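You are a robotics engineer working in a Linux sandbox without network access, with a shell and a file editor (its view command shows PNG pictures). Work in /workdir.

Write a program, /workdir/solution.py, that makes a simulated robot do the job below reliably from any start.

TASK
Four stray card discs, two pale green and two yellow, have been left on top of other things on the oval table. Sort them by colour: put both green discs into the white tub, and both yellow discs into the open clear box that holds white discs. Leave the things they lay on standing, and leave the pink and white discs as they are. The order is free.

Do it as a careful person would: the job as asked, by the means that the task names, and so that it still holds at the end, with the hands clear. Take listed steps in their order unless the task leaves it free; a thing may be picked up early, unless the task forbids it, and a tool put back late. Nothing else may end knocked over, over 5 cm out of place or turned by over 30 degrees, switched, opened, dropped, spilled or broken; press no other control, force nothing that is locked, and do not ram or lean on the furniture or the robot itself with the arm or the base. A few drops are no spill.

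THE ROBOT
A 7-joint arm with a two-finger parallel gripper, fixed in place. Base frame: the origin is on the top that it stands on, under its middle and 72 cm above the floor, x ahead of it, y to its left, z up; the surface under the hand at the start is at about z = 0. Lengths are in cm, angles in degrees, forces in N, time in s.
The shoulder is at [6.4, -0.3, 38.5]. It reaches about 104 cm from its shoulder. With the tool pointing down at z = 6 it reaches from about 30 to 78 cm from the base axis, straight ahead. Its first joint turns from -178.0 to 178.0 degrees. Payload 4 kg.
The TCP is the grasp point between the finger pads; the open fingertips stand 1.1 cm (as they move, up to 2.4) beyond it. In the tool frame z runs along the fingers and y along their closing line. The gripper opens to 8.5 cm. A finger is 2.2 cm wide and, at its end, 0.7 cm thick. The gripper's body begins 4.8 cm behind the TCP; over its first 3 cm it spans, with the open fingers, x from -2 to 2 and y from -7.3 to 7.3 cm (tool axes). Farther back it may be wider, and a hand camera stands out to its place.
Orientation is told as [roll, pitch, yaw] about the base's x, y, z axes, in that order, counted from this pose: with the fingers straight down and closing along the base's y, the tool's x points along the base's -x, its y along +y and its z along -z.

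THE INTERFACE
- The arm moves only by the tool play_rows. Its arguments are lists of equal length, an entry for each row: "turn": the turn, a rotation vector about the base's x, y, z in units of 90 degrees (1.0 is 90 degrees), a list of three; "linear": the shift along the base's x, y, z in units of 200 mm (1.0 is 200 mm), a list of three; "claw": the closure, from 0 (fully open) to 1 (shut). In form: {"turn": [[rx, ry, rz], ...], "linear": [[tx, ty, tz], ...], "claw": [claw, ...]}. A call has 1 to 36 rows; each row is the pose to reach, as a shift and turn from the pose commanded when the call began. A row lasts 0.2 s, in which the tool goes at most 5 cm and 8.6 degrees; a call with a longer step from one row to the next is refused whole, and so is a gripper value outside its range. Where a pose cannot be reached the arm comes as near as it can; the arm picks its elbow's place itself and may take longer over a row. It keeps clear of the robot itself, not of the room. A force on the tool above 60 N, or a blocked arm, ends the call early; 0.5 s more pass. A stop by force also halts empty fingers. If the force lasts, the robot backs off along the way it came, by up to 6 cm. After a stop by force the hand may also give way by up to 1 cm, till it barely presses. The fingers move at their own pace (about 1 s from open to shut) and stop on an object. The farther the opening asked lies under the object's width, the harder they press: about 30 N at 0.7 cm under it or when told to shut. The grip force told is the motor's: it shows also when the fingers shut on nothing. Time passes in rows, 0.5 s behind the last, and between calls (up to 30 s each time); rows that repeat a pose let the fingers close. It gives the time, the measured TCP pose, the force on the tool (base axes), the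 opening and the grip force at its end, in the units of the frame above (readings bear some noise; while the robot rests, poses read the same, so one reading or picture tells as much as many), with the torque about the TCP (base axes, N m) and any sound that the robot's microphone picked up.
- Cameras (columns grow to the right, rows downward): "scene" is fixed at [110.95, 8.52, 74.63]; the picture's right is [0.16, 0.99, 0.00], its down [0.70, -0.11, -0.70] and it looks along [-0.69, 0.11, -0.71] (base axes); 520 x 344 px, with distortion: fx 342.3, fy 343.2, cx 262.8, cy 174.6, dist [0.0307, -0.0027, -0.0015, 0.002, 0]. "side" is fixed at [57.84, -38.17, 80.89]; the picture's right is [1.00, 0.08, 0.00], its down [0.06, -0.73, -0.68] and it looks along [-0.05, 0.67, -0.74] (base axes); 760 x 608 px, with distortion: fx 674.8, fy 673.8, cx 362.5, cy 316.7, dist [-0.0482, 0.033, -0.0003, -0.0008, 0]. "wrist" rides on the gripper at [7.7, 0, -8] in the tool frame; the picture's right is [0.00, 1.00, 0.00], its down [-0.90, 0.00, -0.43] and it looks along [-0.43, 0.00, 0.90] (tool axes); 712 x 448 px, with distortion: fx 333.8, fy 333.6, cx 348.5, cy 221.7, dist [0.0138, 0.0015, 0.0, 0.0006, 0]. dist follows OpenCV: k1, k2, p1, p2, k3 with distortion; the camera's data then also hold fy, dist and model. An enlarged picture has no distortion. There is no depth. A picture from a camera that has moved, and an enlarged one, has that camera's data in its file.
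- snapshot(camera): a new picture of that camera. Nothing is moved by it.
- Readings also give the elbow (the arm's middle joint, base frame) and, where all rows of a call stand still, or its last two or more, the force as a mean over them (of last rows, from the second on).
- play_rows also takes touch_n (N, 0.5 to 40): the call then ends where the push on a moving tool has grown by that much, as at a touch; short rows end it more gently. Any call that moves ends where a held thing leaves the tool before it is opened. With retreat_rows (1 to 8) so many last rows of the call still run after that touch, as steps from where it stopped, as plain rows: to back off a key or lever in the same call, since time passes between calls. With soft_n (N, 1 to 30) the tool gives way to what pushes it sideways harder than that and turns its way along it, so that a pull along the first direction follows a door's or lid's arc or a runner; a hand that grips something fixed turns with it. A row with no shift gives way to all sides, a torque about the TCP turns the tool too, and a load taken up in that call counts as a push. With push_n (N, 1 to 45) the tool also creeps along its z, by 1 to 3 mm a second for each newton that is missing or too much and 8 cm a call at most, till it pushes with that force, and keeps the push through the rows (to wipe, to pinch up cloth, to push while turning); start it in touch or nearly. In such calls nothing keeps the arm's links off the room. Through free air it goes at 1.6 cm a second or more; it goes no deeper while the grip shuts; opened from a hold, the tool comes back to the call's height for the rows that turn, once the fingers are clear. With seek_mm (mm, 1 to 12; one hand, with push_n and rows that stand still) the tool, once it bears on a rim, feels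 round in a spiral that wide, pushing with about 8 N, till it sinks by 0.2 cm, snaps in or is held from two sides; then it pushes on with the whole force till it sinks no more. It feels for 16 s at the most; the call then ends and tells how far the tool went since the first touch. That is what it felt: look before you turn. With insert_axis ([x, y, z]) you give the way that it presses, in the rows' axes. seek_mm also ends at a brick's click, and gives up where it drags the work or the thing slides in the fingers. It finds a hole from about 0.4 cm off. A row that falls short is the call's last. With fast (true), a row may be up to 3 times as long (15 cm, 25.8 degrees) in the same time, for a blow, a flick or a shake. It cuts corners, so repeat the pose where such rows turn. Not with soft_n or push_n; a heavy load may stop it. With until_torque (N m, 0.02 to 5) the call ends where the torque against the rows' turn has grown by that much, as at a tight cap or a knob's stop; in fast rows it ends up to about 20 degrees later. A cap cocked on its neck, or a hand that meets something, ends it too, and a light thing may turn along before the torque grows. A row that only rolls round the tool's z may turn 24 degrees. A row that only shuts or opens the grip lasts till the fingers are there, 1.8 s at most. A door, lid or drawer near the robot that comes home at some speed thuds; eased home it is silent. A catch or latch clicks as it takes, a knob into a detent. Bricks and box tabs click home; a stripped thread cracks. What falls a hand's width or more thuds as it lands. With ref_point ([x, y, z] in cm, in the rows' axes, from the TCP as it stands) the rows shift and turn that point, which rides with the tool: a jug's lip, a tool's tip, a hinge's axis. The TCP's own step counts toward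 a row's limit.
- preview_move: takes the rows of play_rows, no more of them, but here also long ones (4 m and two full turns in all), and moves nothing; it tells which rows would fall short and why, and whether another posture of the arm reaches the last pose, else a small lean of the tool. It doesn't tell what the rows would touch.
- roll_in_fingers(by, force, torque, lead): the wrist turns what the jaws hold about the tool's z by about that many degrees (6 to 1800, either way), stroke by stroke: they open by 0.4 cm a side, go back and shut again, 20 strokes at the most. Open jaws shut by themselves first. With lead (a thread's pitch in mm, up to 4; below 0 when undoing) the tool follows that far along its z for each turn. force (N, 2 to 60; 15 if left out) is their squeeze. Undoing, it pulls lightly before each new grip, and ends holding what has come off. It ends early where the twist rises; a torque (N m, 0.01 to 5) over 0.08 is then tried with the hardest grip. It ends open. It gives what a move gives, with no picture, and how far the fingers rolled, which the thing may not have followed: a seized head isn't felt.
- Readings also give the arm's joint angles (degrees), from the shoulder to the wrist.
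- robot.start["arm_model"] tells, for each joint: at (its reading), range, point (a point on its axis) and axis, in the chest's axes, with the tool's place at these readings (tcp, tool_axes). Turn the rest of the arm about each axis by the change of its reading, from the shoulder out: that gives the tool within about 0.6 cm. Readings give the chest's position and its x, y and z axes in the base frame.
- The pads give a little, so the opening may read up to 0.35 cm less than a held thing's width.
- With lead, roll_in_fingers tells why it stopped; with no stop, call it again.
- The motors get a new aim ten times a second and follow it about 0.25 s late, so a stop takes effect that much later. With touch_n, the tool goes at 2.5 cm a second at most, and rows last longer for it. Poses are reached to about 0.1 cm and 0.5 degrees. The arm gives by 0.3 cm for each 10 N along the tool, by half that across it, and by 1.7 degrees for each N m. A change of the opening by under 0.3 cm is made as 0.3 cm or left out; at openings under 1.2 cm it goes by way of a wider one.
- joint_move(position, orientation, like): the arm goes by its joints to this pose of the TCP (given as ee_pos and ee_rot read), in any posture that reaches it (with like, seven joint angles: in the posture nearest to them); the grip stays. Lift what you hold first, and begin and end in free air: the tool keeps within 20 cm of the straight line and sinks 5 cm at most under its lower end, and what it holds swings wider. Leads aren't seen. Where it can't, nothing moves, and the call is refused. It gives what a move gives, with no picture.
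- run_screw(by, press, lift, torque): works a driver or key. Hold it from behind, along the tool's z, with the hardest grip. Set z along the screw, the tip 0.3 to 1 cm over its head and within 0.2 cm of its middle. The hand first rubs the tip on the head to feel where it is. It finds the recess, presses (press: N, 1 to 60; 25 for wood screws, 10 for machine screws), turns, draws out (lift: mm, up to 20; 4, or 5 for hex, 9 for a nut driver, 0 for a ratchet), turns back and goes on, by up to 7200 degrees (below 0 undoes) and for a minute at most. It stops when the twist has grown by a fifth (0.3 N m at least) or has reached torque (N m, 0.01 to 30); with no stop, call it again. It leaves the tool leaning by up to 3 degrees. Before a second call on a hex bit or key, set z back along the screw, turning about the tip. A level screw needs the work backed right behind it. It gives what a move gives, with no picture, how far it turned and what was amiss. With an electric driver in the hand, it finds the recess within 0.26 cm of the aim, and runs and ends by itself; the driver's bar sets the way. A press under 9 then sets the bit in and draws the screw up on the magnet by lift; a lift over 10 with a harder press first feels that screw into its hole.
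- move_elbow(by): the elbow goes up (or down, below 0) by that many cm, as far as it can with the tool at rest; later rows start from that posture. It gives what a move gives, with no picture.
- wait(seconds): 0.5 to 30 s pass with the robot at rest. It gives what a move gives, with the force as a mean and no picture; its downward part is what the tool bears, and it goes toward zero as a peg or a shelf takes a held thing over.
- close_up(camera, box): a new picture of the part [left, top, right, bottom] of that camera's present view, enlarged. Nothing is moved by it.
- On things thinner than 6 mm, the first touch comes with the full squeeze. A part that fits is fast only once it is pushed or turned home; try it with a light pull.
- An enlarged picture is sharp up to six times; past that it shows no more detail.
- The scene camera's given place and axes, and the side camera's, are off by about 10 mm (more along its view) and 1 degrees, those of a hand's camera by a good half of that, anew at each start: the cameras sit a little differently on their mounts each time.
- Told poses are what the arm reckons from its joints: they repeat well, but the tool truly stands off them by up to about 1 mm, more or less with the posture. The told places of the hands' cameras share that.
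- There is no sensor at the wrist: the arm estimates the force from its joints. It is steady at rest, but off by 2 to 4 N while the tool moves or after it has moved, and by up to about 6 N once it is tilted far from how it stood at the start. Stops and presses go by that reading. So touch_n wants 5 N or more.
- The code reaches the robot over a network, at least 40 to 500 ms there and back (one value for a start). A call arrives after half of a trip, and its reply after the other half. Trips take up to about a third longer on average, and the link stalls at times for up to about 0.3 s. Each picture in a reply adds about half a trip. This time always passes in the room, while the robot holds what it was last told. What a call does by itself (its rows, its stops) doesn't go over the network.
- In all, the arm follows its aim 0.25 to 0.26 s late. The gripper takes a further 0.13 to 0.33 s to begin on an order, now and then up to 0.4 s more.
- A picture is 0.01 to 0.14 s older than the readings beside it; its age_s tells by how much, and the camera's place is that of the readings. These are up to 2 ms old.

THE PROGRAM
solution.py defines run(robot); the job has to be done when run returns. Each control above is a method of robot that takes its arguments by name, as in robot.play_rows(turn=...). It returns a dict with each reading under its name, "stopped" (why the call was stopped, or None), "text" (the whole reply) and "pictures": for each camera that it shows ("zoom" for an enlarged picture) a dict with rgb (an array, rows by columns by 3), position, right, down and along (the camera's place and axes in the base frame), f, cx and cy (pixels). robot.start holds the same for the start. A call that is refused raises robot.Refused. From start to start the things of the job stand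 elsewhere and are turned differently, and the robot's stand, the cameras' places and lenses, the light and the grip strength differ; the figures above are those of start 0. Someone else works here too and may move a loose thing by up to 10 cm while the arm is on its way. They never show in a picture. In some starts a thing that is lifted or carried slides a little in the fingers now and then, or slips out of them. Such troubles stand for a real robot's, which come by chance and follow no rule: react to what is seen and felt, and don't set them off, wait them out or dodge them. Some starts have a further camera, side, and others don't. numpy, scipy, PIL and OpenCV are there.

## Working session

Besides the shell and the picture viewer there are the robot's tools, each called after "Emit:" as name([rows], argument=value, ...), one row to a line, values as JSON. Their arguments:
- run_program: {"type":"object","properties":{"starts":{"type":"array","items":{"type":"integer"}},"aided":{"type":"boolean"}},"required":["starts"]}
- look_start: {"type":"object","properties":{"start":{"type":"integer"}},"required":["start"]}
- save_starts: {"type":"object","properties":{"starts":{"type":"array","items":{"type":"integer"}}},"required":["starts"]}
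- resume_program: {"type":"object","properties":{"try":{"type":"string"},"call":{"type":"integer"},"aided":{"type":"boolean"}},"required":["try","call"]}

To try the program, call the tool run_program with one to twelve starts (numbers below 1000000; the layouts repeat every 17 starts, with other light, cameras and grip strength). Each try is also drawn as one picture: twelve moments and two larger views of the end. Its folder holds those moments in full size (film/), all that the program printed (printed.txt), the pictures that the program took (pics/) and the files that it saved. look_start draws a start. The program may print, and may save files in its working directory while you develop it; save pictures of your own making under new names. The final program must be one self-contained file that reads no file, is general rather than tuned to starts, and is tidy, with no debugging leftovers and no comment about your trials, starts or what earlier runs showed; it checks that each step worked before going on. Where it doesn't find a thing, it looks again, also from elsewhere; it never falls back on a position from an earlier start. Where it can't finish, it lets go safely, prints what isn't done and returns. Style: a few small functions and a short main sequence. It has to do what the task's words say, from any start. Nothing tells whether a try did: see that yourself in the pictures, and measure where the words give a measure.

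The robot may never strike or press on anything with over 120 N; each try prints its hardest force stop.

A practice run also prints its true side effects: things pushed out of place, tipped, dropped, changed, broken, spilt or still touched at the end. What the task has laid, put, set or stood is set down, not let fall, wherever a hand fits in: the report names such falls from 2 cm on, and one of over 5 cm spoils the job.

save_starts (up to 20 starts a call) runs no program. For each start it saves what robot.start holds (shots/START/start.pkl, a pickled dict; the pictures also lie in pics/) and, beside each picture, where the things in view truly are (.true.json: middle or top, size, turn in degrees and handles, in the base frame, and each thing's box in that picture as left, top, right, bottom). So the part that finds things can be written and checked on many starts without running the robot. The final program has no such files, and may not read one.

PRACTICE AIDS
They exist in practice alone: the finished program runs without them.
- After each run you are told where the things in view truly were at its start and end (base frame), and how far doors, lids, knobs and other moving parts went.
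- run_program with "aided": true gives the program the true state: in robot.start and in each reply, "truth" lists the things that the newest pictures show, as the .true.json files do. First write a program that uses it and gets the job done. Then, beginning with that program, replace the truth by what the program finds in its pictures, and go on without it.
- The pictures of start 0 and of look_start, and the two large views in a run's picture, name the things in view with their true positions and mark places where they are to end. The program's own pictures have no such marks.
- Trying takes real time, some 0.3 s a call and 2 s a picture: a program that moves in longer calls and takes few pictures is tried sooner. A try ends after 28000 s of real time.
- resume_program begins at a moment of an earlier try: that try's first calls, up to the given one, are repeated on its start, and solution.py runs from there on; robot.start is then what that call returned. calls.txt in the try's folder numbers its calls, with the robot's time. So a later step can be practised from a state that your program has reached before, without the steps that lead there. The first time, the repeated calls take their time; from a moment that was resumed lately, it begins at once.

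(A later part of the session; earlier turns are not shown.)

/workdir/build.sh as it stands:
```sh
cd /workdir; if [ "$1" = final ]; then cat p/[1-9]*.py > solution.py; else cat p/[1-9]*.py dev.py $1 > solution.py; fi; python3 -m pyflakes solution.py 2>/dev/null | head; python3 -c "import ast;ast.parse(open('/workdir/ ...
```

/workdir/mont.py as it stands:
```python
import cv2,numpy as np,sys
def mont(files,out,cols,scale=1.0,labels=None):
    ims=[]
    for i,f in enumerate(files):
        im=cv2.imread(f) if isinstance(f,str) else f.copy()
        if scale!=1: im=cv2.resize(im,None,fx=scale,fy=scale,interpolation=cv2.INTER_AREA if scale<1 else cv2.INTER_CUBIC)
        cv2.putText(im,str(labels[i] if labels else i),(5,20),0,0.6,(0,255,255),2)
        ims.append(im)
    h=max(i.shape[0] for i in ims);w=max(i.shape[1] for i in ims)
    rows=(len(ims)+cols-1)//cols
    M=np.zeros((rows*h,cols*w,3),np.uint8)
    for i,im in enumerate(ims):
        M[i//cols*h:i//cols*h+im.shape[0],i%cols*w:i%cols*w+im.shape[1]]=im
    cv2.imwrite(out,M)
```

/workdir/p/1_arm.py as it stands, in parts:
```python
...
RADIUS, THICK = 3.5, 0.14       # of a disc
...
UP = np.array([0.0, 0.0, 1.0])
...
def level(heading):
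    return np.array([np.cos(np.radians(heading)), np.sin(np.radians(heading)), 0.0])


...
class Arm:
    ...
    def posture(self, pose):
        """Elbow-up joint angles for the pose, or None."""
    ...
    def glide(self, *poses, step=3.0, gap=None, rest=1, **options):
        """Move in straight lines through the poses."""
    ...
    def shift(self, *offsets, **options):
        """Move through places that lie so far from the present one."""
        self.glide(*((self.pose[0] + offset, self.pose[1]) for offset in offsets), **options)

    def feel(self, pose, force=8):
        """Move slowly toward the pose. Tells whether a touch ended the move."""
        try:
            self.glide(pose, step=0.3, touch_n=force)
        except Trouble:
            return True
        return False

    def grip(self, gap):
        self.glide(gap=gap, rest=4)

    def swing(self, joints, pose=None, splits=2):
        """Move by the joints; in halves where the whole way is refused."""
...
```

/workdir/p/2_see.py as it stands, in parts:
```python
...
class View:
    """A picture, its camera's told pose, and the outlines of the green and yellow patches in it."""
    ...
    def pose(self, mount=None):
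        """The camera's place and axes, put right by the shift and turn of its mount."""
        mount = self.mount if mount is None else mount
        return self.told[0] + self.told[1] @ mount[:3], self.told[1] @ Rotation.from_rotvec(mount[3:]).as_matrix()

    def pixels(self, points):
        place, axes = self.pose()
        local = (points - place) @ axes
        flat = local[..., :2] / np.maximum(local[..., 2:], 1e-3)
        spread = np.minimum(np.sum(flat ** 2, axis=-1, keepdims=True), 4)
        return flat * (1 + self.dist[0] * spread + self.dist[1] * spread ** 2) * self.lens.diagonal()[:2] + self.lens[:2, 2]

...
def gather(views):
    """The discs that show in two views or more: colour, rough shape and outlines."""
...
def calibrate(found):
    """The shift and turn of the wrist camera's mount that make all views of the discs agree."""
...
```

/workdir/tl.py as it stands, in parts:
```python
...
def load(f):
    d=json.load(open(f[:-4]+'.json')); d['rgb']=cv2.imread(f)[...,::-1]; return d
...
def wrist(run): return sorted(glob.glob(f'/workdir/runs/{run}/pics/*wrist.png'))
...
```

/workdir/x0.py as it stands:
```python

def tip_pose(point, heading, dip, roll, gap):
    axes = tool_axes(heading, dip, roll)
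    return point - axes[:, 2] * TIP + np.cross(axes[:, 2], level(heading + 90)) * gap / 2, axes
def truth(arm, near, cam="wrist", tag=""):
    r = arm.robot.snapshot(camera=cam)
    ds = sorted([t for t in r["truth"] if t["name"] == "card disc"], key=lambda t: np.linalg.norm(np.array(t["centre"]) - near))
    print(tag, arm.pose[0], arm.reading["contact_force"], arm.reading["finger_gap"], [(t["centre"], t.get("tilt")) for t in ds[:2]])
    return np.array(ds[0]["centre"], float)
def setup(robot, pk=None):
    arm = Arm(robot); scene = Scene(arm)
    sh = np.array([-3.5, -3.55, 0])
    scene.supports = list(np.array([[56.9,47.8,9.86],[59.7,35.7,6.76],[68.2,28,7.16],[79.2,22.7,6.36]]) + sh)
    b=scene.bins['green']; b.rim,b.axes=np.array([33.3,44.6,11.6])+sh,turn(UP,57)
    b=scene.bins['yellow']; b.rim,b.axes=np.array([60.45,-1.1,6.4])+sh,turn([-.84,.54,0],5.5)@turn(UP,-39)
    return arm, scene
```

Emit:
resume_program(try="012_start8", call=136, aided=true)

```text
start 8: the program ran to its end; ended at 295 s after 12 calls; force stops 0; side effects: pink disc was pushed out of place; white disc was pushed out of place; card disc was let fall 3 cm into its place; card disc was let fall 3 cm into its place; picture: runs/015_start8/film.png
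truly, at the start (base frame, cm): card disc middle [75.7, 19.1, 6.3], turned -45.0 degrees; purple-seal clip box middle [56.7, -4.9, 3.4], turned -39.0 degrees; card disc middle [64.7, 24.4, 7.1], turned -45.0 degrees; card disc middle [56.2, 32.2, 6.7], turned -45.0 degrees; storage tub middle [29.8, 41.1, 5.8], turned -32.0 degrees; card disc middle [53.4, 44.2, 9.8], turned -45.0 degrees; glue stick cap middle [53.4, 44.2, 8.3], turned -45.0 degrees; card disc middle [29.3, 37.8, 0.4], turned 134.0 degrees; card disc middle [34.8, 25.8, 0.1], turned -43.0 degrees; card disc middle [38.9, 27.7, 0.2], turned -109.0 degrees; card disc middle [27.9, 24.7, 0.1], turned -118.0 degrees; card disc middle [33.3, 20.2, 0.3], turned 13.0 degrees; card disc middle [37.8, 20.1, 0.6], turned -29.0 degrees; card disc middle [30.2, 46.0, 0.4], turned 140.0 degrees; card disc middle [40.3, 21.9, 0.2], turned 115.0 degrees; card disc middle [27.5, 18.9, 0.3], turned 55.0 degrees
truly, at the end (base frame, cm): card disc middle [55.3, -3.0, 1.1], turned 86.0 degrees; purple-seal clip box middle [56.7, -4.9, 3.4], turned -39.0 degrees; card disc middle [56.1, -3.5, 1.3], turned 80.0 degrees; card disc middle [47.6, 33.8, 0.2], turned -49.0 degrees; storage tub middle [29.8, 41.1, 5.8], turned -32.0 degrees; card disc middle [53.4, 44.2, 9.8], turned -45.0 degrees; card disc middle [47.2, 28.1, 0.2], turned -142.0 degrees; flask cup middle [56.6, 32.6, 3.3], turned -45.0 degrees; card disc middle [44.0, 26.4, 0.1], turned -95.0 degrees; glue stick cap middle [53.4, 44.2, 8.3], turned -45.0 degrees; glue stick middle [53.4, 44.2, 4.5], turned -45.0 degrees; card disc middle [37.3, 28.4, 0.2], turned -92.0 degrees; card disc middle [38.3, 23.7, 0.3], turned 152.0 degrees; card disc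 middle [34.8, 25.8, 0.1], turned -43.0 degrees; card disc middle [48.0, 17.8, 0.1], turned -175.0 degrees; card disc middle [36.7, 20.1, 0.6], turned -15.0 degrees
truly, parts that move: dial turns from 0 (shut) to 355 (open) degrees: 0 at the start, 0 to 0.5 on the way, 0.5 at the end; purple lid two-dot clip turns from 90 (shut) to 0 (open) degrees: -5 at the start, -5 to -5 on the way, -5 at the end; purple lid one-dot clip turns from 90 (shut) to 0 (open) degrees: -4 at the start, -4 to -4 on the way, -4 at the end; purple lid four-dot clip turns from 90 (shut) to 0 (open) degrees: 6 at the start, 6 to 6 on the way, 6 at the end; purple lid three-dot clip turns from 90 (shut) to 0 (open) degrees: 12 at the start, 12 to 12 on the way, 12 at the end
['stopped', 'text', 'time', 'ee_pos', 'ee_rot', 'contact_force', 'ft_torque', 'finger_gap', 'grip_force', 'joint angles', 'elbow', 'chest position', 'chest axes', 'taken', 'truth', 'pictures', 'arm_model']
 [51.  25.6 17.8] [0.6, -0.1, 0.6] 0.0 [([51.0, 25.5, 0.3], 177), ([52.3, 20.1, 0.3], 4)]
True
touch [50.99 25.48  2.68] [1.1, 0.1, 1.2] 0.0 [([51.0, 25.6, 0.2], 178), ([52.4, 20.2, 0.3], 3)]
drag [49.08 29.76  2.64] [1.5, -2.5, 6.7] 0.0 [([49.4, 29.7, 0.2], 178), ([50.1, 24.0, 0.2], 2)]
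drag [47.09 33.98  2.62] [3.2, -2.5, 4.6] 0.0 [([47.7, 33.8, 0.2], 178), ([47.3, 28.1, 0.2], 3)]
up [47.09 33.98  7.62] [1.3, -0.1, -1.8] 0.0 [([47.6, 33.8, 0.2], 178), ([47.2, 28.1, 0.2], 2)]
```

```bash
cd /workdir; tail -n 2 runs/015_start8/calls.txt; cat > e5.py <<'E'
def run(robot):
    arm, scene = setup(robot); arm.gap = 0
    p = truth(arm, np.array([47.6, 33.8, 0.2]))
    H, G = -8, 4.0
    arm.grip(G); ahead = level(H)
    for dip, push in ((86, 0.5), (82, 1.0)):
        edge = p * [1, 1, 0] - ahead * RADIUS
        start = edge - ahead * 0.5
        arm.glide(tip_pose(start + UP * 4, H, dip, 90, G), tip_pose(start + UP * 0.7, H, dip, 90, G), step=2)
        print(arm.feel(tip_pose(start - UP * 1.0, H, dip, 90, G), 5)); truth(arm, p, tag="touch")
        tip = arm.pose[0] - tip_pose(np.zeros(3), H, dip, 90, G)[0]; print("tip", tip)
        arm.glide(tip_pose(tip + ahead * 0.8, H, dip, 90, G), step=0.2)
        p = truth(arm, p, tag="contact")
        tip = tip + ahead * 0.8
        arm.glide(tip_pose(tip + ahead * push * 0.8 + UP * 0.8, H, dip - 8, 90, G), step=0.2)
        p = truth(arm, p, tag="lift")
        arm.shift(-ahead * 1, UP * 4 - ahead * 1)
        p = truth(arm, p, tag="after")
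E
sh build.sh "x0.py e5.py"
```

```text
147 294.1 s play_rows
148 294.3 s snapshot
818 solution.py
```

Emit:
resume_program(try="015_start8", call=148, aided=true)

```text
start 8: the program ran to its end; ended at 318 s after 20 calls; force stops 0; side effects: pink disc was pushed out of place; white disc was pushed out of place; card disc was let fall 3 cm into its place; card disc was let fall 3 cm into its place; picture: runs/016_start8/film.png
truly, at the start (base frame, cm): card disc middle [75.7, 19.1, 6.3], turned -45.0 degrees; purple-seal clip box middle [56.7, -4.9, 3.4], turned -39.0 degrees; card disc middle [64.7, 24.4, 7.1], turned -45.0 degrees; card disc middle [56.2, 32.2, 6.7], turned -45.0 degrees; storage tub middle [29.8, 41.1, 5.8], turned -32.0 degrees; card disc middle [53.4, 44.2, 9.8], turned -45.0 degrees; glue stick cap middle [53.4, 44.2, 8.3], turned -45.0 degrees; card disc middle [29.3, 37.8, 0.4], turned 134.0 degrees; card disc middle [34.8, 25.8, 0.1], turned -43.0 degrees; card disc middle [38.9, 27.7, 0.2], turned -109.0 degrees; card disc middle [27.9, 24.7, 0.1], turned -118.0 degrees; card disc middle [33.3, 20.2, 0.3], turned 13.0 degrees; card disc middle [37.8, 20.1, 0.6], turned -29.0 degrees; card disc middle [30.2, 46.0, 0.4], turned 140.0 degrees; card disc middle [40.3, 21.9, 0.2], turned 115.0 degrees; card disc middle [27.5, 18.9, 0.3], turned 55.0 degrees
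truly, at the end (base frame, cm): card disc middle [55.3, -3.0, 1.1], turned 86.0 degrees; purple-seal clip box middle [56.7, -4.9, 3.4], turned -39.0 degrees; card disc middle [56.1, -3.5, 1.3], turned 80.0 degrees; card disc middle [48.5, 33.6, 0.2], turned -49.0 degrees; storage tub middle [29.8, 41.1, 5.8], turned -32.0 degrees; card disc middle [53.4, 44.2, 9.8], turned -45.0 degrees; card disc middle [47.2, 28.1, 0.2], turned -142.0 degrees; card disc middle [44.0, 26.4, 0.1], turned -95.0 degrees; flask cup middle [56.6, 32.6, 3.3], turned -45.0 degrees; card disc middle [37.3, 28.4, 0.2], turned -92.0 degrees; glue stick cap middle [53.4, 44.2, 8.3], turned -45.0 degrees; glue stick middle [53.4, 44.2, 4.5], turned -45.0 degrees; card disc middle [38.3, 23.7, 0.3], turned 152.0 degrees; card disc middle [34.8, 25.8, 0.1], turned -43.0 degrees; card disc middle [48.0, 17.8, 0.1], turned -175.0 degrees; card disc middle [36.7, 20.1, 0.6], turned -15.0 degrees
 [46.96 34.01  7.45] [1.2, -0.3, -1.7] 0.0 [([47.6, 33.8, 0.2], 178), ([47.2, 28.1, 0.2], 2)]
True
touch [45.53 34.11  2.42] [1.0, 0.0, 1.2] 4.0 [([47.6, 33.8, 0.2], 178), ([47.2, 28.1, 0.2], 2)]
tip [43.72 34.36 -0.11]
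contact [46.32 34.    2.42] [-0.8, -0.4, -0.3] 4.0 [([48.0, 33.7, 0.2], 178), ([47.2, 28.1, 0.2], 2)]
lift [46.35 33.99  3.45] [-0.3, 1.2, -1.6] 4.0 [([48.0, 33.7, 0.2], 178), ([47.2, 28.1, 0.2], 2)]
after [45.36 34.13  7.45] [-0.1, 0.3, -2.0] 4.0 [([48.0, 33.7, 0.2], 178), ([47.2, 28.1, 0.2], 2)]
True
touch [45.58 34.01  2.57] [0.1, -0.3, 1.8] 4.0 [([48.0, 33.7, 0.2], 178), ([47.2, 28.1, 0.2], 2)]
tip [43.95 34.24 -0.08]
contact [46.37 33.9   2.57] [-0.4, 0.6, -0.6] 4.0 [([48.2, 33.7, 0.2], 178), ([47.2, 28.1, 0.2], 2)]
lift [46.78 33.84  3.57] [0.7, -0.2, -1.0] 4.0 [([48.5, 33.6, 0.2], 178), ([47.2, 28.1, 0.2], 2)]
after [45.79 33.98  7.57] [-0.3, 0.1, -2.1] 4.0 [([48.5, 33.6, 0.2], 178), ([47.2, 28.1, 0.2], 2)]
```

```bash
cd /workdir; tail -n 1 runs/016_start8/calls.txt; cat >> x0.py <<'E'
def thing(arm, name):
    r = arm.robot.snapshot(camera="scene")
    return [t["centre"] for t in r["truth"] if name in t["name"]]
E
cat > e5.py <<'E'
def run(robot):
    arm, scene = setup(robot); arm.gap = 4.0
    p = truth(arm, np.array([48.5, 33.6, 0.2]))
    cup = np.array([56.6, 32.6, 0]); d = cup - p
    H, G, dip = np.degrees(np.arctan2(d[1], d[0])), 3.5, 86
    arm.grip(G); ahead = level(H)
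    edge = p * [1, 1, 0] - ahead * RADIUS
    start = edge - ahead * 0.5
    arm.glide(tip_pose(start + UP * 4, H, dip, 90, G), tip_pose(start + UP * 0.7, H, dip, 90, G), step=2)
    print(arm.feel(tip_pose(start - UP * 1.0, H, dip, 90, G), 5)); truth(arm, p, tag="touch")
    tip = arm.pose[0] - tip_pose(np.zeros(3), H, dip, 90, G)[0]; print("tip", tip)
    tip = tip + ahead * ((cup - tip) @ ahead - 10 + 0.2)
    arm.glide(tip_pose(tip, H, dip, 90, G), step=0.3)
    p = truth(arm, p, tag="contact"); print(thing(arm, "cup"))
    def arc(t, dip, creep):
        t = np.radians(t)
        return tip_pose(tip + ahead * (7 * (1 - np.cos(t)) + creep) + UP * 7 * np.sin(t), H, dip, 90, G)
    arm.glide(arc(3, 86, 0.15), arc(6, 82, 0.3), arc(10, 74, 0.45), step=0.2)
    p = truth(arm, p, tag="10"); print(thing(arm, "cup"))
    arm.glide(arc(15, 62, 0.6), arc(20, 50, 0.8), arc(25, 42, 1.0), step=0.3)
    p = truth(arm, p, tag="25"); print(thing(arm, "cup"))
E
sh build.sh "x0.py e5.py"
```

```text
168 317.7 s snapshot
824 solution.py
```

Emit:
resume_program(try="016_start8", call=168, aided=true)

```text
start 8: the program ran to its end; ended at 333 s after 14 calls; force stops 0; side effects: pink disc was pushed out of place; white disc was pushed out of place; card disc was let fall 3 cm into its place; card disc was let fall 3 cm into its place; picture: runs/017_start8/film.png
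truly, at the start (base frame, cm): card disc middle [75.7, 19.1, 6.3], turned -45.0 degrees; purple-seal clip box middle [56.7, -4.9, 3.4], turned -39.0 degrees; card disc middle [64.7, 24.4, 7.1], turned -45.0 degrees; card disc middle [56.2, 32.2, 6.7], turned -45.0 degrees; storage tub middle [29.8, 41.1, 5.8], turned -32.0 degrees; card disc middle [53.4, 44.2, 9.8], turned -45.0 degrees; glue stick cap middle [53.4, 44.2, 8.3], turned -45.0 degrees; card disc middle [29.3, 37.8, 0.4], turned 134.0 degrees; card disc middle [34.8, 25.8, 0.1], turned -43.0 degrees; card disc middle [38.9, 27.7, 0.2], turned -109.0 degrees; card disc middle [27.9, 24.7, 0.1], turned -118.0 degrees; card disc middle [33.3, 20.2, 0.3], turned 13.0 degrees; card disc middle [37.8, 20.1, 0.6], turned -29.0 degrees; card disc middle [30.2, 46.0, 0.4], turned 140.0 degrees; card disc middle [40.3, 21.9, 0.2], turned 115.0 degrees; card disc middle [27.5, 18.9, 0.3], turned 55.0 degrees
truly, at the end (base frame, cm): card disc middle [55.3, -3.0, 1.1], turned 86.0 degrees; purple-seal clip box middle [56.7, -4.9, 3.4], turned -39.0 degrees; card disc middle [56.1, -3.5, 1.3], turned 80.0 degrees; card disc middle [50.3, 33.4, 0.2], turned -48.0 degrees; storage tub middle [29.8, 41.1, 5.8], turned -32.0 degrees; card disc middle [53.4, 44.2, 9.8], turned -45.0 degrees; card disc middle [47.2, 28.1, 0.2], turned -142.0 degrees; flask cup middle [57.4, 32.5, 3.3], turned -46.0 degrees; card disc middle [44.0, 26.4, 0.1], turned -95.0 degrees; glue stick middle [53.4, 44.2, 4.5], turned -45.0 degrees; glue stick cap middle [53.4, 44.2, 8.3], turned -45.0 degrees; card disc middle [37.3, 28.4, 0.2], turned -92.0 degrees; card disc middle [38.3, 23.7, 0.3], turned 152.0 degrees; card disc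 middle [34.8, 25.8, 0.1], turned -43.0 degrees; card disc middle [48.0, 17.8, 0.1], turned -175.0 degrees; card disc middle [36.7, 20.1, 0.6], turned -15.0 degrees
 [45.87 33.99  7.56] [-0.1, -0.2, -2.2] 4.0 [([48.5, 33.6, 0.2], 178), ([47.2, 28.1, 0.2], 2)]
True
touch [46.13 33.88  2.46] [1.0, 0.1, 0.6] 3.48 [([48.5, 33.6, 0.2], 178), ([47.2, 28.1, 0.2], 2)]
tip [44.56 34.07 -0.06]
contact [48.44 33.59  2.46] [-1.0, 0.9, -0.7] 3.48 [([50.3, 33.4, 0.2], 179), ([47.2, 28.1, 0.2], 2)]
[[57.3, 32.5, 3.3]]
10 [48.44 33.6   3.95] [-0.5, -1.6, -0.9] 3.48 [([50.3, 33.4, 0.2], 179), ([47.2, 28.1, 0.2], 2)]
[[57.4, 32.5, 3.3]]
25 [47.91 33.66  5.81] [-0.7, -0.8, -1.8] 3.48 [([50.3, 33.4, 0.2], 179), ([47.2, 28.1, 0.2], 2)]
[[57.4, 32.5, 3.3]]
```

```bash
cd /workdir; tail -n 1 runs/017_start8/calls.txt; cat >> x0.py <<'E'
def zoom(arm, point, half=45):
    v = View(arm.robot.snapshot(camera="wrist")["pictures"]["wrist"]); x, y = v.pixels(point).round().astype(int).tolist()
    z = arm.robot.close_up(camera="wrist", box=[x - half, y - half * 2 // 3, x + half, y + half * 2 // 3])["pictures"]["zoom"]["rgb"]
    ZS.append(cv2.resize(z[..., ::-1], (450, 300))); n = len(ZS) + len(ZS) % 2
    L = ZS + [ZS[0] * 0] * (n - len(ZS))
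    cv2.imwrite("z.png", np.clip((np.vstack([np.hstack(L[i:i + 2]) for i in range(0, n, 2)]) / 255.) ** 0.6 * 255, 0, 255).astype(np.uint8))
ZS = []
E
cat > e5.py <<'E'
def run(robot):
    arm, scene = setup(robot); arm.gap = 3.5
    p = truth(arm, np.array([50.3, 33.4, 0.2]))
    cup = np.array([57.4, 32.5, 0]); d = cup - p
    H, G, dip = np.degrees(np.arctan2(d[1], d[0])), 4.5, 87
    arm.grip(G); ahead = level(H)
    edge = p * [1, 1, 0] - ahead * RADIUS
    start = edge - ahead * 0.5
    arm.glide(tip_pose(start + UP * 4, H, dip, 90, G), tip_pose(start + UP * 0.7, H, dip, 90, G), step=2)
    print(arm.feel(tip_pose(start - UP * 1.0, H, dip, 90, G), 5)); truth(arm, p, tag="touch")
    tip = arm.pose[0] - tip_pose(np.zeros(3), H, dip, 90, G)[0]; print("tip", tip)
    zoom(arm, edge)
    tip = tip + ahead * ((edge - tip) @ ahead + 0.15) - UP * 0.1
    arm.glide(tip_pose(tip, H, dip, 90, G), step=0.2)
    p = truth(arm, p, tag="contact"); zoom(arm, edge)
    for i in range(4):
        arm.shift(UP * 0.15 + ahead * 0.12, step=0.05)
        p = truth(arm, p, tag="up"); zoom(arm, edge)
E
sh build.sh "x0.py e5.py"
```

```text
182 333.1 s snapshot
828 solution.py
```

Emit:
resume_program(try="017_start8", call=182, aided=true)

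```text
start 8: the program ran to its end; ended at 354 s after 27 calls; force stops 0; side effects: pink disc was pushed out of place; white disc was pushed out of place; card disc was let fall 3 cm into its place; card disc was let fall 3 cm into its place; picture: runs/018_start8/film.png
truly, at the start (base frame, cm): card disc middle [75.7, 19.1, 6.3], turned -45.0 degrees; purple-seal clip box middle [56.7, -4.9, 3.4], turned -39.0 degrees; card disc middle [64.7, 24.4, 7.1], turned -45.0 degrees; card disc middle [56.2, 32.2, 6.7], turned -45.0 degrees; storage tub middle [29.8, 41.1, 5.8], turned -32.0 degrees; card disc middle [53.4, 44.2, 9.8], turned -45.0 degrees; glue stick cap middle [53.4, 44.2, 8.3], turned -45.0 degrees; card disc middle [29.3, 37.8, 0.4], turned 134.0 degrees; card disc middle [34.8, 25.8, 0.1], turned -43.0 degrees; card disc middle [38.9, 27.7, 0.2], turned -109.0 degrees; card disc middle [27.9, 24.7, 0.1], turned -118.0 degrees; card disc middle [33.3, 20.2, 0.3], turned 13.0 degrees; card disc middle [37.8, 20.1, 0.6], turned -29.0 degrees; card disc middle [30.2, 46.0, 0.4], turned 140.0 degrees; card disc middle [40.3, 21.9, 0.2], turned 115.0 degrees; card disc middle [27.5, 18.9, 0.3], turned 55.0 degrees
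truly, at the end (base frame, cm): card disc middle [55.3, -3.0, 1.1], turned 86.0 degrees; purple-seal clip box middle [56.7, -4.9, 3.4], turned -39.0 degrees; card disc middle [56.1, -3.5, 1.3], turned 80.0 degrees; card disc middle [50.5, 33.4, 0.2], turned -49.0 degrees; storage tub middle [29.8, 41.1, 5.8], turned -32.0 degrees; card disc middle [53.4, 44.2, 9.8], turned -45.0 degrees; card disc middle [47.2, 28.1, 0.2], turned -142.0 degrees; flask cup middle [58.2, 32.4, 3.3], turned -47.0 degrees; card disc middle [44.0, 26.4, 0.1], turned -95.0 degrees; glue stick middle [53.4, 44.2, 4.5], turned -45.0 degrees; glue stick cap middle [53.4, 44.2, 8.3], turned -45.0 degrees; card disc middle [37.3, 28.4, 0.2], turned -92.0 degrees; card disc middle [38.3, 23.7, 0.3], turned 152.0 degrees; card disc middle [48.0, 17.8, 0.1], turned -175.0 degrees; card disc middle [34.8, 25.8, 0.1], turned -43.0 degrees; ball of twine middle [64.9, 24.5, 3.5], turned -45.0 degrees
 [47.92 33.66  5.79] [-0.6, -0.8, -2.1] 3.48 [([50.3, 33.4, 0.2], 179), ([47.2, 28.1, 0.2], 2)]
True
touch [48.48 33.65  2.34] [1.0, -0.7, 1.3] 4.47 [([50.3, 33.4, 0.2], 179), ([47.2, 28.1, 0.2], 2)]
tip [46.38 33.92 -0.17]
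contact [49.08 33.57  2.24] [-1.5, 0.8, 3.1] 4.52 [([50.3, 33.4, 0.1], 179), ([47.2, 28.1, 0.2], 2)]
up [49.2  33.56  2.39] [-0.4, 0.4, -0.1] 4.47 [([50.5, 33.4, 0.1], 179), ([47.2, 28.1, 0.2], 2)]
up [49.32 33.54  2.54] [-0.5, 0.4, -1.4] 4.47 [([50.5, 33.4, 0.1], 179), ([47.2, 28.1, 0.2], 2)]
up [49.44 33.53  2.69] [-0.2, 0.5, -0.6] 4.47 [([50.5, 33.4, 0.2], 179), ([47.2, 28.1, 0.2], 2)]
up [49.56 33.51  2.84] [0.4, 0.4, -0.8] 4.47 [([50.5, 33.4, 0.2], 179), ([47.2, 28.1, 0.2], 2)]
```

View /workdir/runs/018_start8/z.png

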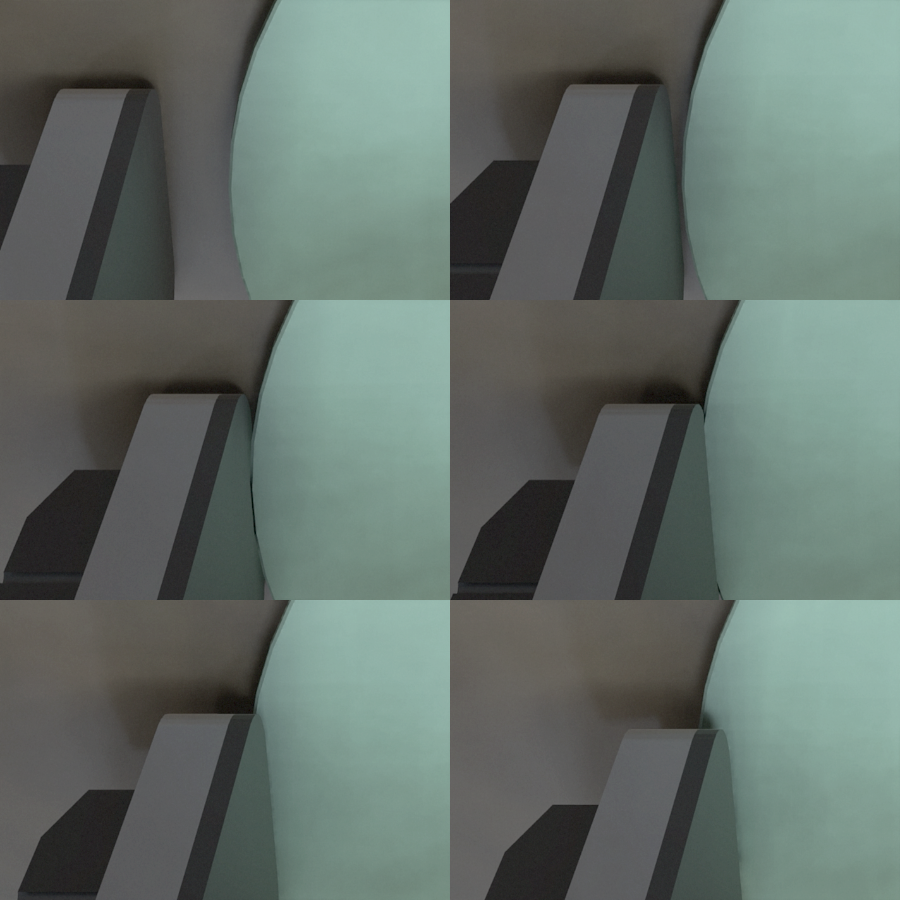

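```bash
cd /workdir; tail -n 1 runs/018_start8/calls.txt; cat > e5.py <<'E'
def run(robot):
    arm, scene = setup(robot); arm.gap = 4.5
    p = truth(arm, np.array([50.3, 33.4, 0.2]))
    cup = np.array([58.2, 32.4, 0]); d = cup - p
    H, G, dip = np.degrees(np.arctan2(d[1], d[0])), 2.6, 85
    ahead = level(H); arm.shift(UP - ahead); arm.grip(G)
    edge = p * [1, 1, 0] - ahead * RADIUS
    start = edge - ahead * 0.5
    arm.glide(tip_pose(start + UP * 0.7, H, dip, 90, G), step=2)
    print(arm.feel(tip_pose(start - UP * 1.0, H, dip, 90, G), 5)); truth(arm, p, tag="touch")
    tip = arm.pose[0] - tip_pose(np.zeros(3), H, dip, 90, G)[0]; print("tip", tip)
    tip = tip + ahead * ((cup - tip) @ ahead - 10 + 0.4) - UP * 0.05
    arm.glide(tip_pose(tip, H, dip, 90, G), step=0.2)
    p = truth(arm, p, tag="contact"); zoom(arm, tip); print(thing(arm, "cup"))
    for i in range(3):
        arm.shift(UP * 0.3 + ahead * 0.15, step=0.1)
        p = truth(arm, p, tag="up"); zoom(arm, tip); print(thing(arm, "cup"))
E
sh build.sh "x0.py e5.py"
```

```text
209 354.0 s close_up
827 solution.py
```

Emit:
resume_program(try="018_start8", call=209, aided=true)

```text
start 8: the program ran to its end; ended at 374 s after 26 calls; force stops 0; side effects: pink disc was pushed out of place; white disc was pushed out of place; card disc was let fall 3 cm into its place; card disc was let fall 3 cm into its place; picture: runs/019_start8/film.png
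truly, at the start (base frame, cm): card disc middle [75.7, 19.1, 6.3], turned -45.0 degrees; purple-seal clip box middle [56.7, -4.9, 3.4], turned -39.0 degrees; card disc middle [64.7, 24.4, 7.1], turned -45.0 degrees; card disc middle [56.2, 32.2, 6.7], turned -45.0 degrees; storage tub middle [29.8, 41.1, 5.8], turned -32.0 degrees; card disc middle [53.4, 44.2, 9.8], turned -45.0 degrees; glue stick cap middle [53.4, 44.2, 8.3], turned -45.0 degrees; card disc middle [29.3, 37.8, 0.4], turned 134.0 degrees; card disc middle [34.8, 25.8, 0.1], turned -43.0 degrees; card disc middle [38.9, 27.7, 0.2], turned -109.0 degrees; card disc middle [27.9, 24.7, 0.1], turned -118.0 degrees; card disc middle [33.3, 20.2, 0.3], turned 13.0 degrees; card disc middle [37.8, 20.1, 0.6], turned -29.0 degrees; card disc middle [30.2, 46.0, 0.4], turned 140.0 degrees; card disc middle [40.3, 21.9, 0.2], turned 115.0 degrees; card disc middle [27.5, 18.9, 0.3], turned 55.0 degrees
truly, at the end (base frame, cm): card disc middle [55.3, -3.0, 1.1], turned 86.0 degrees; purple-seal clip box middle [56.7, -4.9, 3.4], turned -39.0 degrees; card disc middle [56.1, -3.5, 1.3], turned 80.0 degrees; card disc middle [52.1, 33.2, 0.1], turned -47.0 degrees; storage tub middle [29.8, 41.1, 5.8], turned -32.0 degrees; card disc middle [53.4, 44.2, 9.8], turned -45.0 degrees; card disc middle [47.3, 28.1, 0.2], turned -143.0 degrees; flask cup middle [59.1, 32.3, 3.3], turned -48.0 degrees; card disc middle [44.0, 26.4, 0.1], turned -95.0 degrees; glue stick middle [53.4, 44.2, 4.5], turned -45.0 degrees; glue stick cap middle [53.4, 44.2, 8.3], turned -45.0 degrees; card disc middle [37.3, 28.4, 0.2], turned -92.0 degrees; card disc middle [38.3, 23.7, 0.3], turned 152.0 degrees; card disc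 middle [48.0, 17.8, 0.1], turned -175.0 degrees; ball of twine middle [64.9, 24.5, 3.5], turned -45.0 degrees; card disc middle [34.8, 25.8, 0.1], turned -43.0 degrees
 [49.41 33.48  2.84] [0.5, 0.5, -0.9] 4.47 [([50.5, 33.4, 0.2], 179), ([47.2, 28.1, 0.2], 2)]
True
touch [47.7  33.82  2.54] [0.1, 0.2, 1.7] 2.6 [([50.5, 33.4, 0.2], 179), ([47.2, 28.1, 0.2], 2)]
tip [46.62 33.96  0.04]
contact [49.76 33.55  2.49] [-0.7, 0.9, 2.2] 2.6 [([52.1, 33.2, 0.1], 180), ([47.3, 28.1, 0.2], 2)]
[[59.1, 32.3, 3.3]]
up [49.91 33.53  2.79] [0.3, 0.1, -1.8] 2.6 [([52.1, 33.2, 0.1], 180), ([47.3, 28.1, 0.2], 2)]
[[59.1, 32.3, 3.3]]
up [50.06 33.51  3.09] [0.4, 0.2, -2.4] 2.6 [([52.1, 33.2, 0.1], 180), ([47.3, 28.1, 0.2], 2)]
[[59.1, 32.3, 3.3]]
up [50.21 33.49  3.39] [0.3, 0.8, -1.0] 2.6 [([52.1, 33.2, 0.1], 180), ([47.3, 28.1, 0.2], 2)]
[[59.1, 32.3, 3.3]]
```

```bash
cd /workdir; cat > e5.py <<'E'
def run(robot):
    arm, scene = setup(robot); arm.gap = 4.0
    p = np.array([48.5, 33.6, 0.2])
    cup = np.array([56.6, 32.6, 0]); d = cup - p
    H, G, dip = np.degrees(np.arctan2(d[1], d[0])), 3.0, 86
    arm.grip(G); ahead = level(H)
    for press, rate in ((0.12, 1.0), (0.2, 0.5)):
        edge = p * [1, 1, 0] - ahead * RADIUS
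        start = edge - ahead * 0.5
        arm.glide(tip_pose(start + UP * 4, H, dip, 90, G), tip_pose(start + UP * 0.7, H, dip, 90, G), step=2)
        print(arm.feel(tip_pose(start - UP * 1.0, H, dip, 90, G), 5))
        tip = arm.pose[0] - tip_pose(np.zeros(3), H, dip, 90, G)[0]; print("tip", tip)
        tip = tip - UP * press
        arm.glide(tip_pose(tip, H, dip, 90, G), step=0.3); print(arm.reading["contact_force"])
        tip = tip + ahead * ((cup - tip) @ ahead - 10.55)
        path = [(0, 0, 86), (0.3, 0, 86), (0.55, 0.1, 86), (0.8, 0.25, 85), (1.05, 0.5, 83), (1.3, 0.9, 78), (1.6, 1.4, 70), (1.9, 2.0, 62), (2.2, 2.5, 54), (2.5, 2.8, 46)]
        arm.glide(*[tip_pose(tip + ahead * a + UP * u, H, dp, 90, G) for a, u, dp in path], step=0.3 * rate)
        p = truth(arm, p, tag="end"); c = thing(arm, "cup"); print(c); cup = np.array(c[0]) * [1, 1, 0]
        if p[2] > 0.5: break
E
sh build.sh "x0.py e5.py"
```

```text
829 solution.py
```

Emit:
resume_program(try="016_start8", call=168, aided=true)

```text
start 8: the program ran to its end; ended at 344 s after 13 calls; force stops 0; side effects: pink disc was pushed out of place; white disc was pushed out of place; card disc was let fall 3 cm into its place; card disc was let fall 3 cm into its place; picture: runs/020_start8/film.png
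truly, at the start (base frame, cm): card disc middle [75.7, 19.1, 6.3], turned -45.0 degrees; purple-seal clip box middle [56.7, -4.9, 3.4], turned -39.0 degrees; card disc middle [64.7, 24.4, 7.1], turned -45.0 degrees; card disc middle [56.2, 32.2, 6.7], turned -45.0 degrees; storage tub middle [29.8, 41.1, 5.8], turned -32.0 degrees; card disc middle [53.4, 44.2, 9.8], turned -45.0 degrees; glue stick cap middle [53.4, 44.2, 8.3], turned -45.0 degrees; card disc middle [29.3, 37.8, 0.4], turned 134.0 degrees; card disc middle [34.8, 25.8, 0.1], turned -43.0 degrees; card disc middle [38.9, 27.7, 0.2], turned -109.0 degrees; card disc middle [27.9, 24.7, 0.1], turned -118.0 degrees; card disc middle [33.3, 20.2, 0.3], turned 13.0 degrees; card disc middle [37.8, 20.1, 0.6], turned -29.0 degrees; card disc middle [30.2, 46.0, 0.4], turned 140.0 degrees; card disc middle [40.3, 21.9, 0.2], turned 115.0 degrees; card disc middle [27.5, 18.9, 0.3], turned 55.0 degrees
truly, at the end (base frame, cm): card disc middle [55.3, -3.0, 1.1], turned 86.0 degrees; purple-seal clip box middle [56.7, -4.9, 3.4], turned -39.0 degrees; card disc middle [56.1, -3.5, 1.3], turned 80.0 degrees; card disc middle [51.4, 33.3, 0.2], turned -46.0 degrees; storage tub middle [29.8, 41.1, 5.8], turned -32.0 degrees; card disc middle [53.4, 44.2, 9.8], turned -45.0 degrees; card disc middle [49.3, 27.8, 0.2], turned -141.0 degrees; flask cup middle [58.4, 32.4, 3.3], turned -46.0 degrees; card disc middle [45.6, 26.1, 0.1], turned -94.0 degrees; glue stick middle [53.4, 44.2, 4.5], turned -45.0 degrees; glue stick cap middle [53.4, 44.2, 8.3], turned -45.0 degrees; card disc middle [37.3, 28.4, 0.2], turned -92.0 degrees; card disc middle [38.3, 23.7, 0.3], turned 152.0 degrees; card disc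 middle [48.0, 17.8, 0.1], turned -175.0 degrees; card disc middle [34.8, 25.8, 0.1], turned -43.0 degrees; ball of twine middle [64.9, 24.5, 3.5], turned -45.0 degrees
True
tip [44.5  34.04 -0.02]
[0.6, 0.3, 3.5]
end [48.02 33.61  5.43] [-1.1, -0.8, -2.2] 2.99 [([50.5, 33.3, 0.2], 178), ([48.9, 27.8, 0.2], 2)]
[[57.5, 32.4, 3.3]]
True
tip [46.52 33.85  0.  ]
[-0.1, -0.8, 4.4]
end [48.94 33.55  5.37] [-0.7, -1.5, -0.9] 2.99 [([51.4, 33.3, 0.2], 178), ([49.3, 27.8, 0.2], 2)]
[[58.4, 32.4, 3.3]]
```

```bash
cd /workdir; cat > e5.py <<'E'
def run(robot):
    arm, scene = setup(robot); arm.gap = 4.0
    p = np.array([48.5, 33.6, 0.2])
    cup = np.array([56.6, 32.6, 0]); d = cup - p
    H = np.degrees(np.arctan2(d[1], d[0])); ahead = level(H)
    for press, gap, G, dip, roll in ((0.06, 3.0, 3.0, 84, 90), (0.08, 0, -2.2, 90, 180)):
        arm.grip(gap)
        edge = p * [1, 1, 0] - ahead * RADIUS
        start = edge - ahead * 0.5
        arm.glide(tip_pose(start + UP * 8, H, dip, roll, G), tip_pose(start + UP * 0.7, H, dip, roll, G), step=2)
        print(arm.feel(tip_pose(start - UP * 1.0, H, dip, roll, G), 5))
        tip = arm.pose[0] - tip_pose(np.zeros(3), H, dip, roll, G)[0]; print("tip", tip)
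        tip = tip - UP * press
        tip = tip + ahead * ((cup - tip) @ ahead - 10.7)
        arm.glide(tip_pose(tip, H, dip, roll, G), step=0.3); p = truth(arm, p, tag="pushed"); print(tip); zoom(arm, tip)
        path = [(0.3, 0, dip), (0.55, 0.1, dip), (0.8, 0.25, dip), (1.05, 0.5, 81), (1.3, 0.9, 76), (1.6, 1.4, 68), (1.9, 2.0, 60), (2.2, 2.5, 52)]
        arm.glide(*[tip_pose(tip + ahead * a + UP * u, H, dp, roll, G) for a, u, dp in path], step=0.3)
        p = truth(arm, p, tag="end"); c = thing(arm, "cup"); print(c); cup = np.array(c[0]) * [1, 1, 0]; zoom(arm, tip, 90)
        if p[2] > 0.5: break
        arm.shift(UP * 5 - ahead * 2)
E
sh build.sh "x0.py e5.py"
```

```text
830 solution.py
```

Emit:
resume_program(try="016_start8", call=168, aided=true)

```text
start 8: the program ran to its end; ended at 350 s after 26 calls; force stops 0; side effects: pink disc was pushed out of place; white disc was pushed out of place; card disc was let fall 3 cm into its place; card disc was let fall 3 cm into its place; picture: runs/021_start8/film.png
truly, at the start (base frame, cm): card disc middle [75.7, 19.1, 6.3], turned -45.0 degrees; purple-seal clip box middle [56.7, -4.9, 3.4], turned -39.0 degrees; card disc middle [64.7, 24.4, 7.1], turned -45.0 degrees; card disc middle [56.2, 32.2, 6.7], turned -45.0 degrees; storage tub middle [29.8, 41.1, 5.8], turned -32.0 degrees; card disc middle [53.4, 44.2, 9.8], turned -45.0 degrees; glue stick cap middle [53.4, 44.2, 8.3], turned -45.0 degrees; card disc middle [29.3, 37.8, 0.4], turned 134.0 degrees; card disc middle [34.8, 25.8, 0.1], turned -43.0 degrees; card disc middle [38.9, 27.7, 0.2], turned -109.0 degrees; card disc middle [27.9, 24.7, 0.1], turned -118.0 degrees; card disc middle [33.3, 20.2, 0.3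], turned 13.0 degrees; card disc middle [37.8, 20.1, 0.6], turned -29.0 degrees; card disc middle [30.2, 46.0, 0.4], turned 140.0 degrees; card disc middle [40.3, 21.9, 0.2], turned 115.0 degrees; card disc middle [27.5, 18.9, 0.3], turned 55.0 degrees
truly, at the end (base frame, cm): card disc middle [55.3, -3.0, 1.1], turned 86.0 degrees; purple-seal clip box middle [56.7, -4.9, 3.4], turned -39.0 degrees; card disc middle [56.1, -3.5, 1.3], turned 80.0 degrees; card disc middle [51.1, 33.2, 0.2], turned -46.0 degrees; storage tub middle [28.1, 41.3, 5.8], turned -39.0 degrees; card disc middle [53.4, 44.2, 9.8], turned -45.0 degrees; card disc middle [47.3, 28.1, 0.2], turned -143.0 degrees; card disc middle [44.0, 26.4, 0.1], turned -95.0 degrees; card disc middle [37.3, 28.4, 0.2], turned -92.0 degrees; glue stick cap middle [53.4, 44.2, 8.3], turned -45.0 degrees; glue stick middle [53.4, 44.2, 4.5], turned -45.0 degrees; flask cup middle [58.2, 32.4, 3.3], turned -47.0 degrees; card disc middle [38.3, 23.7, 0.3], turned 152.0 degrees; card disc middle [34.8, 25.8, 0.1], turned -43.0 degrees; card disc middle [36.7, 20.1, 0.6], turned -15.0 degrees; card disc middle [48.0, 17.8, 0.1], turned -175.0 degrees
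True
tip [44.46 33.99 -0.  ]
pushed [47.2  33.65  2.48] [-0.9, 1.8, 2.6] 2.99 [([49.4, 33.4, 0.2], 179), ([47.2, 28.1, 0.2], 2)]
[45.97 33.81 -0.06]
end [47.86 33.57  5.25] [-0.4, -0.1, -0.7] 2.99 [([50.3, 33.3, 0.2], 178), ([47.2, 28.1, 0.2], 2)]
[[57.3, 32.5, 3.3]]
True
tip [46.36 33.82 -0.01]
pushed [45.58 33.91  2.31] [-0.4, 0.6, 3.2] 0.0 [([50.3, 33.3, 0.2], 178), ([47.2, 28.1, 0.2], 2)]
[46.68 33.78 -0.09]
end [46.53 33.79  3.62] [-0.5, -0.2, -0.8] 0.0 [([51.1, 33.2, 0.2], 179), ([47.3, 28.1, 0.2], 2)]
[[58.2, 32.4, 3.3]]
```

```bash
cd /workdir; cat >> tl.py <<'E'

def topdown(v,x0=15,x1=92,y0=-20,y1=65,z=0,s=9,gam=0.6):
    xs=np.arange(x1,x0,-1/s); ys=np.arange(y1,y0,-1/s)
    g=np.stack(np.meshgrid(xs,ys,z,indexing='ij'),-1)[:,:,0]; px=v.pixels(g).astype(np.float32)
    im=cv2.remap(v.rgb[...,::-1].copy(),px[...,0],px[...,1],cv2.INTER_LINEAR); im=(255*(im/255)**gam).clip(0,255).astype(np.uint8)
    for x in range(-(-x0//10)*10,x1,10):
        for y in range(-(-y0//10)*10,y1,10):
            c=(int((y1-y)*s),int((x1-x)*s)); cv2.drawMarker(im,c,(0,255,255),0,6); cv2.putText(im,f'{x},{y}',(c[0]+2,c[1]-2),0,0.3,(0,255,255))
    return im
E
python3 - <<'E'
from tl import *
fs=wrist('012_start8'); V=[View(load(f)) for f in fs[1:8]]; m=calibrate(gather(V))
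cv2.imwrite('m1.png',topdown(View(load(fs[-2]),m),s=10))
E
```

```text
(no output)
```

View /workdir/m1.png

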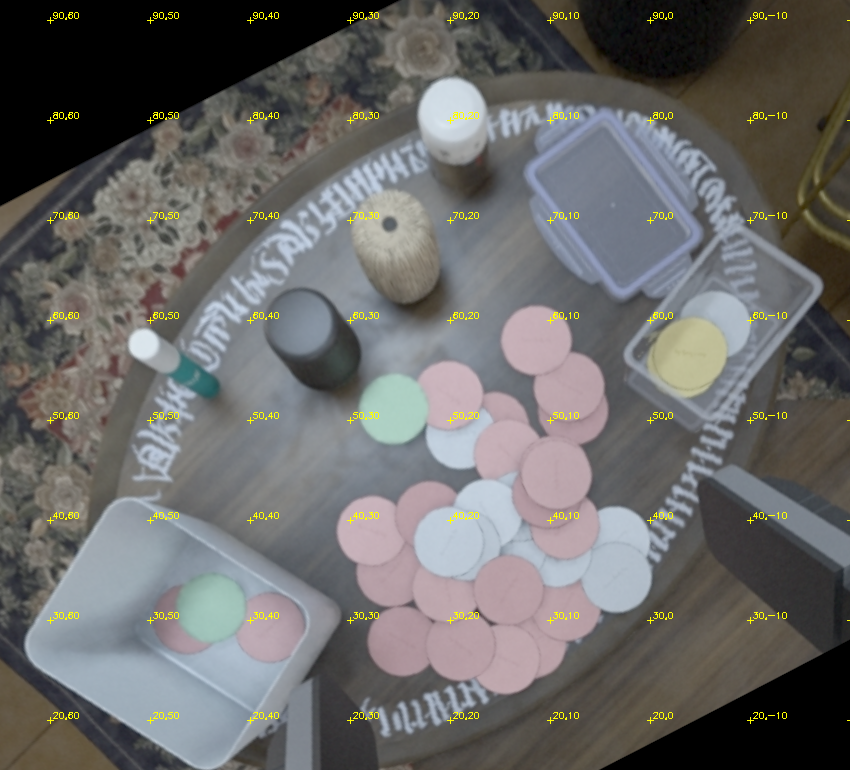

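```bash
cd /workdir; cat > e5.py <<'E'
def run(robot):
    arm, scene = setup(robot); arm.gap = 4.0
    arm.grip(0); H = 70; n = level(H); o = np.array([45.0, 49.0, 0]); out = []
    arm.shift(UP * 8)
    arm.glide(tip_pose(o + UP * 13, H, 90, 90, -1.4))
    for s in (0, 1.5, 2, 2.4, 2.8, 3.2, 3.6, 4, 4.5, 5, 6, 7, 7.5, 8):
        arm.glide(tip_pose(o + n * s + UP * 2.2, H, 90, 90, -1.4), step=1.5)
        hit = arm.feel(tip_pose(o + n * s - UP * 1, H, 90, 90, -1.4), 5)
        t = arm.pose[0] - tip_pose(np.zeros(3), H, 90, 90, -1.4)[0]
        out.append("%.1f:%.2f%s" % ((t - o) @ n, t[2], "" if hit else "!"))
        arm.shift(UP * (2.2 - t[2]), step=1.5)
    print(" ".join(out))
E
sh build.sh "x0.py e5.py"
```

```text
822 solution.py
```

Emit:
resume_program(try="016_start8", call=168)

```text
start 8: the program ran to its end; ended at 395 s after 45 calls; force stops 0; side effects: pink disc was pushed out of place; white disc was pushed out of place; card disc was let fall 3 cm into its place; card disc was let fall 3 cm into its place; picture: runs/022_start8/film.png
truly, at the start (base frame, cm): card disc middle [75.7, 19.1, 6.3], turned -45.0 degrees; purple-seal clip box middle [56.7, -4.9, 3.4], turned -39.0 degrees; card disc middle [64.7, 24.4, 7.1], turned -45.0 degrees; card disc middle [56.2, 32.2, 6.7], turned -45.0 degrees; storage tub middle [29.8, 41.1, 5.8], turned -32.0 degrees; card disc middle [53.4, 44.2, 9.8], turned -45.0 degrees; glue stick cap middle [53.4, 44.2, 8.3], turned -45.0 degrees; card disc middle [29.3, 37.8, 0.4], turned 134.0 degrees; card disc middle [34.8, 25.8, 0.1], turned -43.0 degrees; card disc middle [38.9, 27.7, 0.2], turned -109.0 degrees; card disc middle [27.9, 24.7, 0.1], turned -118.0 degrees; card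 disc middle [33.3, 20.2, 0.3], turned 13.0 degrees; card disc middle [37.8, 20.1, 0.6], turned -29.0 degrees; card disc middle [30.2, 46.0, 0.4], turned 140.0 degrees; card disc middle [40.3, 21.9, 0.2], turned 115.0 degrees; card disc middle [27.5, 18.9, 0.3], turned 55.0 degrees
truly, at the end (base frame, cm): card disc middle [55.3, -3.0, 1.1], turned 86.0 degrees; purple-seal clip box middle [56.7, -4.9, 3.4], turned -39.0 degrees; card disc middle [56.1, -3.5, 1.3], turned 80.0 degrees; card disc middle [48.5, 33.6, 0.2], turned -49.0 degrees; storage tub middle [29.8, 41.1, 5.8], turned -32.0 degrees; card disc middle [53.4, 44.2, 9.8], turned -45.0 degrees; glue stick middle [53.4, 44.2, 4.5], turned -45.0 degrees; glue stick cap middle [53.4, 44.2, 8.3], turned -45.0 degrees; card disc middle [30.2, 46.0, 0.4], turned 140.0 degrees; flask cup middle [56.6, 32.6, 3.3], turned -45.0 degrees; card disc middle [47.2, 28.1, 0.2], turned -142.0 degrees; card disc middle [37.3, 28.4, 0.2], turned -92.0 degrees; card disc middle [44.0, 26.4, 0.1], turned -95.0 degrees; card disc middle [34.8, 25.8, 0.1], turned -43.0 degrees; card disc middle [38.3, 23.7, 0.3], turned 152.0 degrees; ball of twine middle [64.9, 24.5, 3.5], turned -45.0 degrees
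-0.0:0.00 1.5:0.02 2.0:0.00 2.4:-0.01 2.8:0.01 3.2:0.01 3.6:0.01 3.9:0.00 4.5:0.32 5.0:0.56 6.1:0.81 7.0:0.81 7.5:0.21 8.1:-0.41
```

```bash
cd /workdir; cat > e5.py <<'E'
def run(robot):
    arm, scene = setup(robot); arm.gap = 4.0
    p = np.array([48.5, 33.6, 0.2])
    H = 147; ahead = level(H); tub = np.array([29.8, 41.1, 0])
    press, gap, G, dip, roll = 0.08, 0, -2.2, 90, 0
    arm.grip(gap); arm.shift(UP * 12)
    edge = p * [1, 1, 0] - ahead * RADIUS
    start = edge - ahead * 0.5
    pose = tip_pose(start + UP * 16, H, dip, roll, G); arm.swing(arm.posture(pose), pose)
    arm.glide(tip_pose(start + UP * 0.7, H, dip, roll, G), step=2)
    print(arm.feel(tip_pose(start - UP * 1.0, H, dip, roll, G), 5))
    tip = arm.pose[0] - tip_pose(np.zeros(3), H, dip, roll, G)[0]; print("tip", tip)
    tip = tip - UP * press
    tip = tip + ahead * ((tub - tip) @ ahead - 13.3)
    arm.glide(tip_pose(tip, H, dip, roll, G), step=0.6); p = truth(arm, p + ahead * 10, tag="pushed"); print(tip, thing(arm, "tub"))
    path = [(0.3, 0, dip), (0.55, 0.1, dip), (0.8, 0.25, dip), (1.05, 0.5, 88), (1.3, 0.9, 85), (1.6, 1.4, 80), (1.9, 2.0, 75)]
    arm.glide(*[tip_pose(tip + ahead * a + UP * u, H, dp, roll, G) for a, u, dp in path], step=0.3)
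    p = truth(arm, p, tag="end"); print(thing(arm, "tub"))
E
sh build.sh "x0.py e5.py"
```

```text
828 solution.py
```

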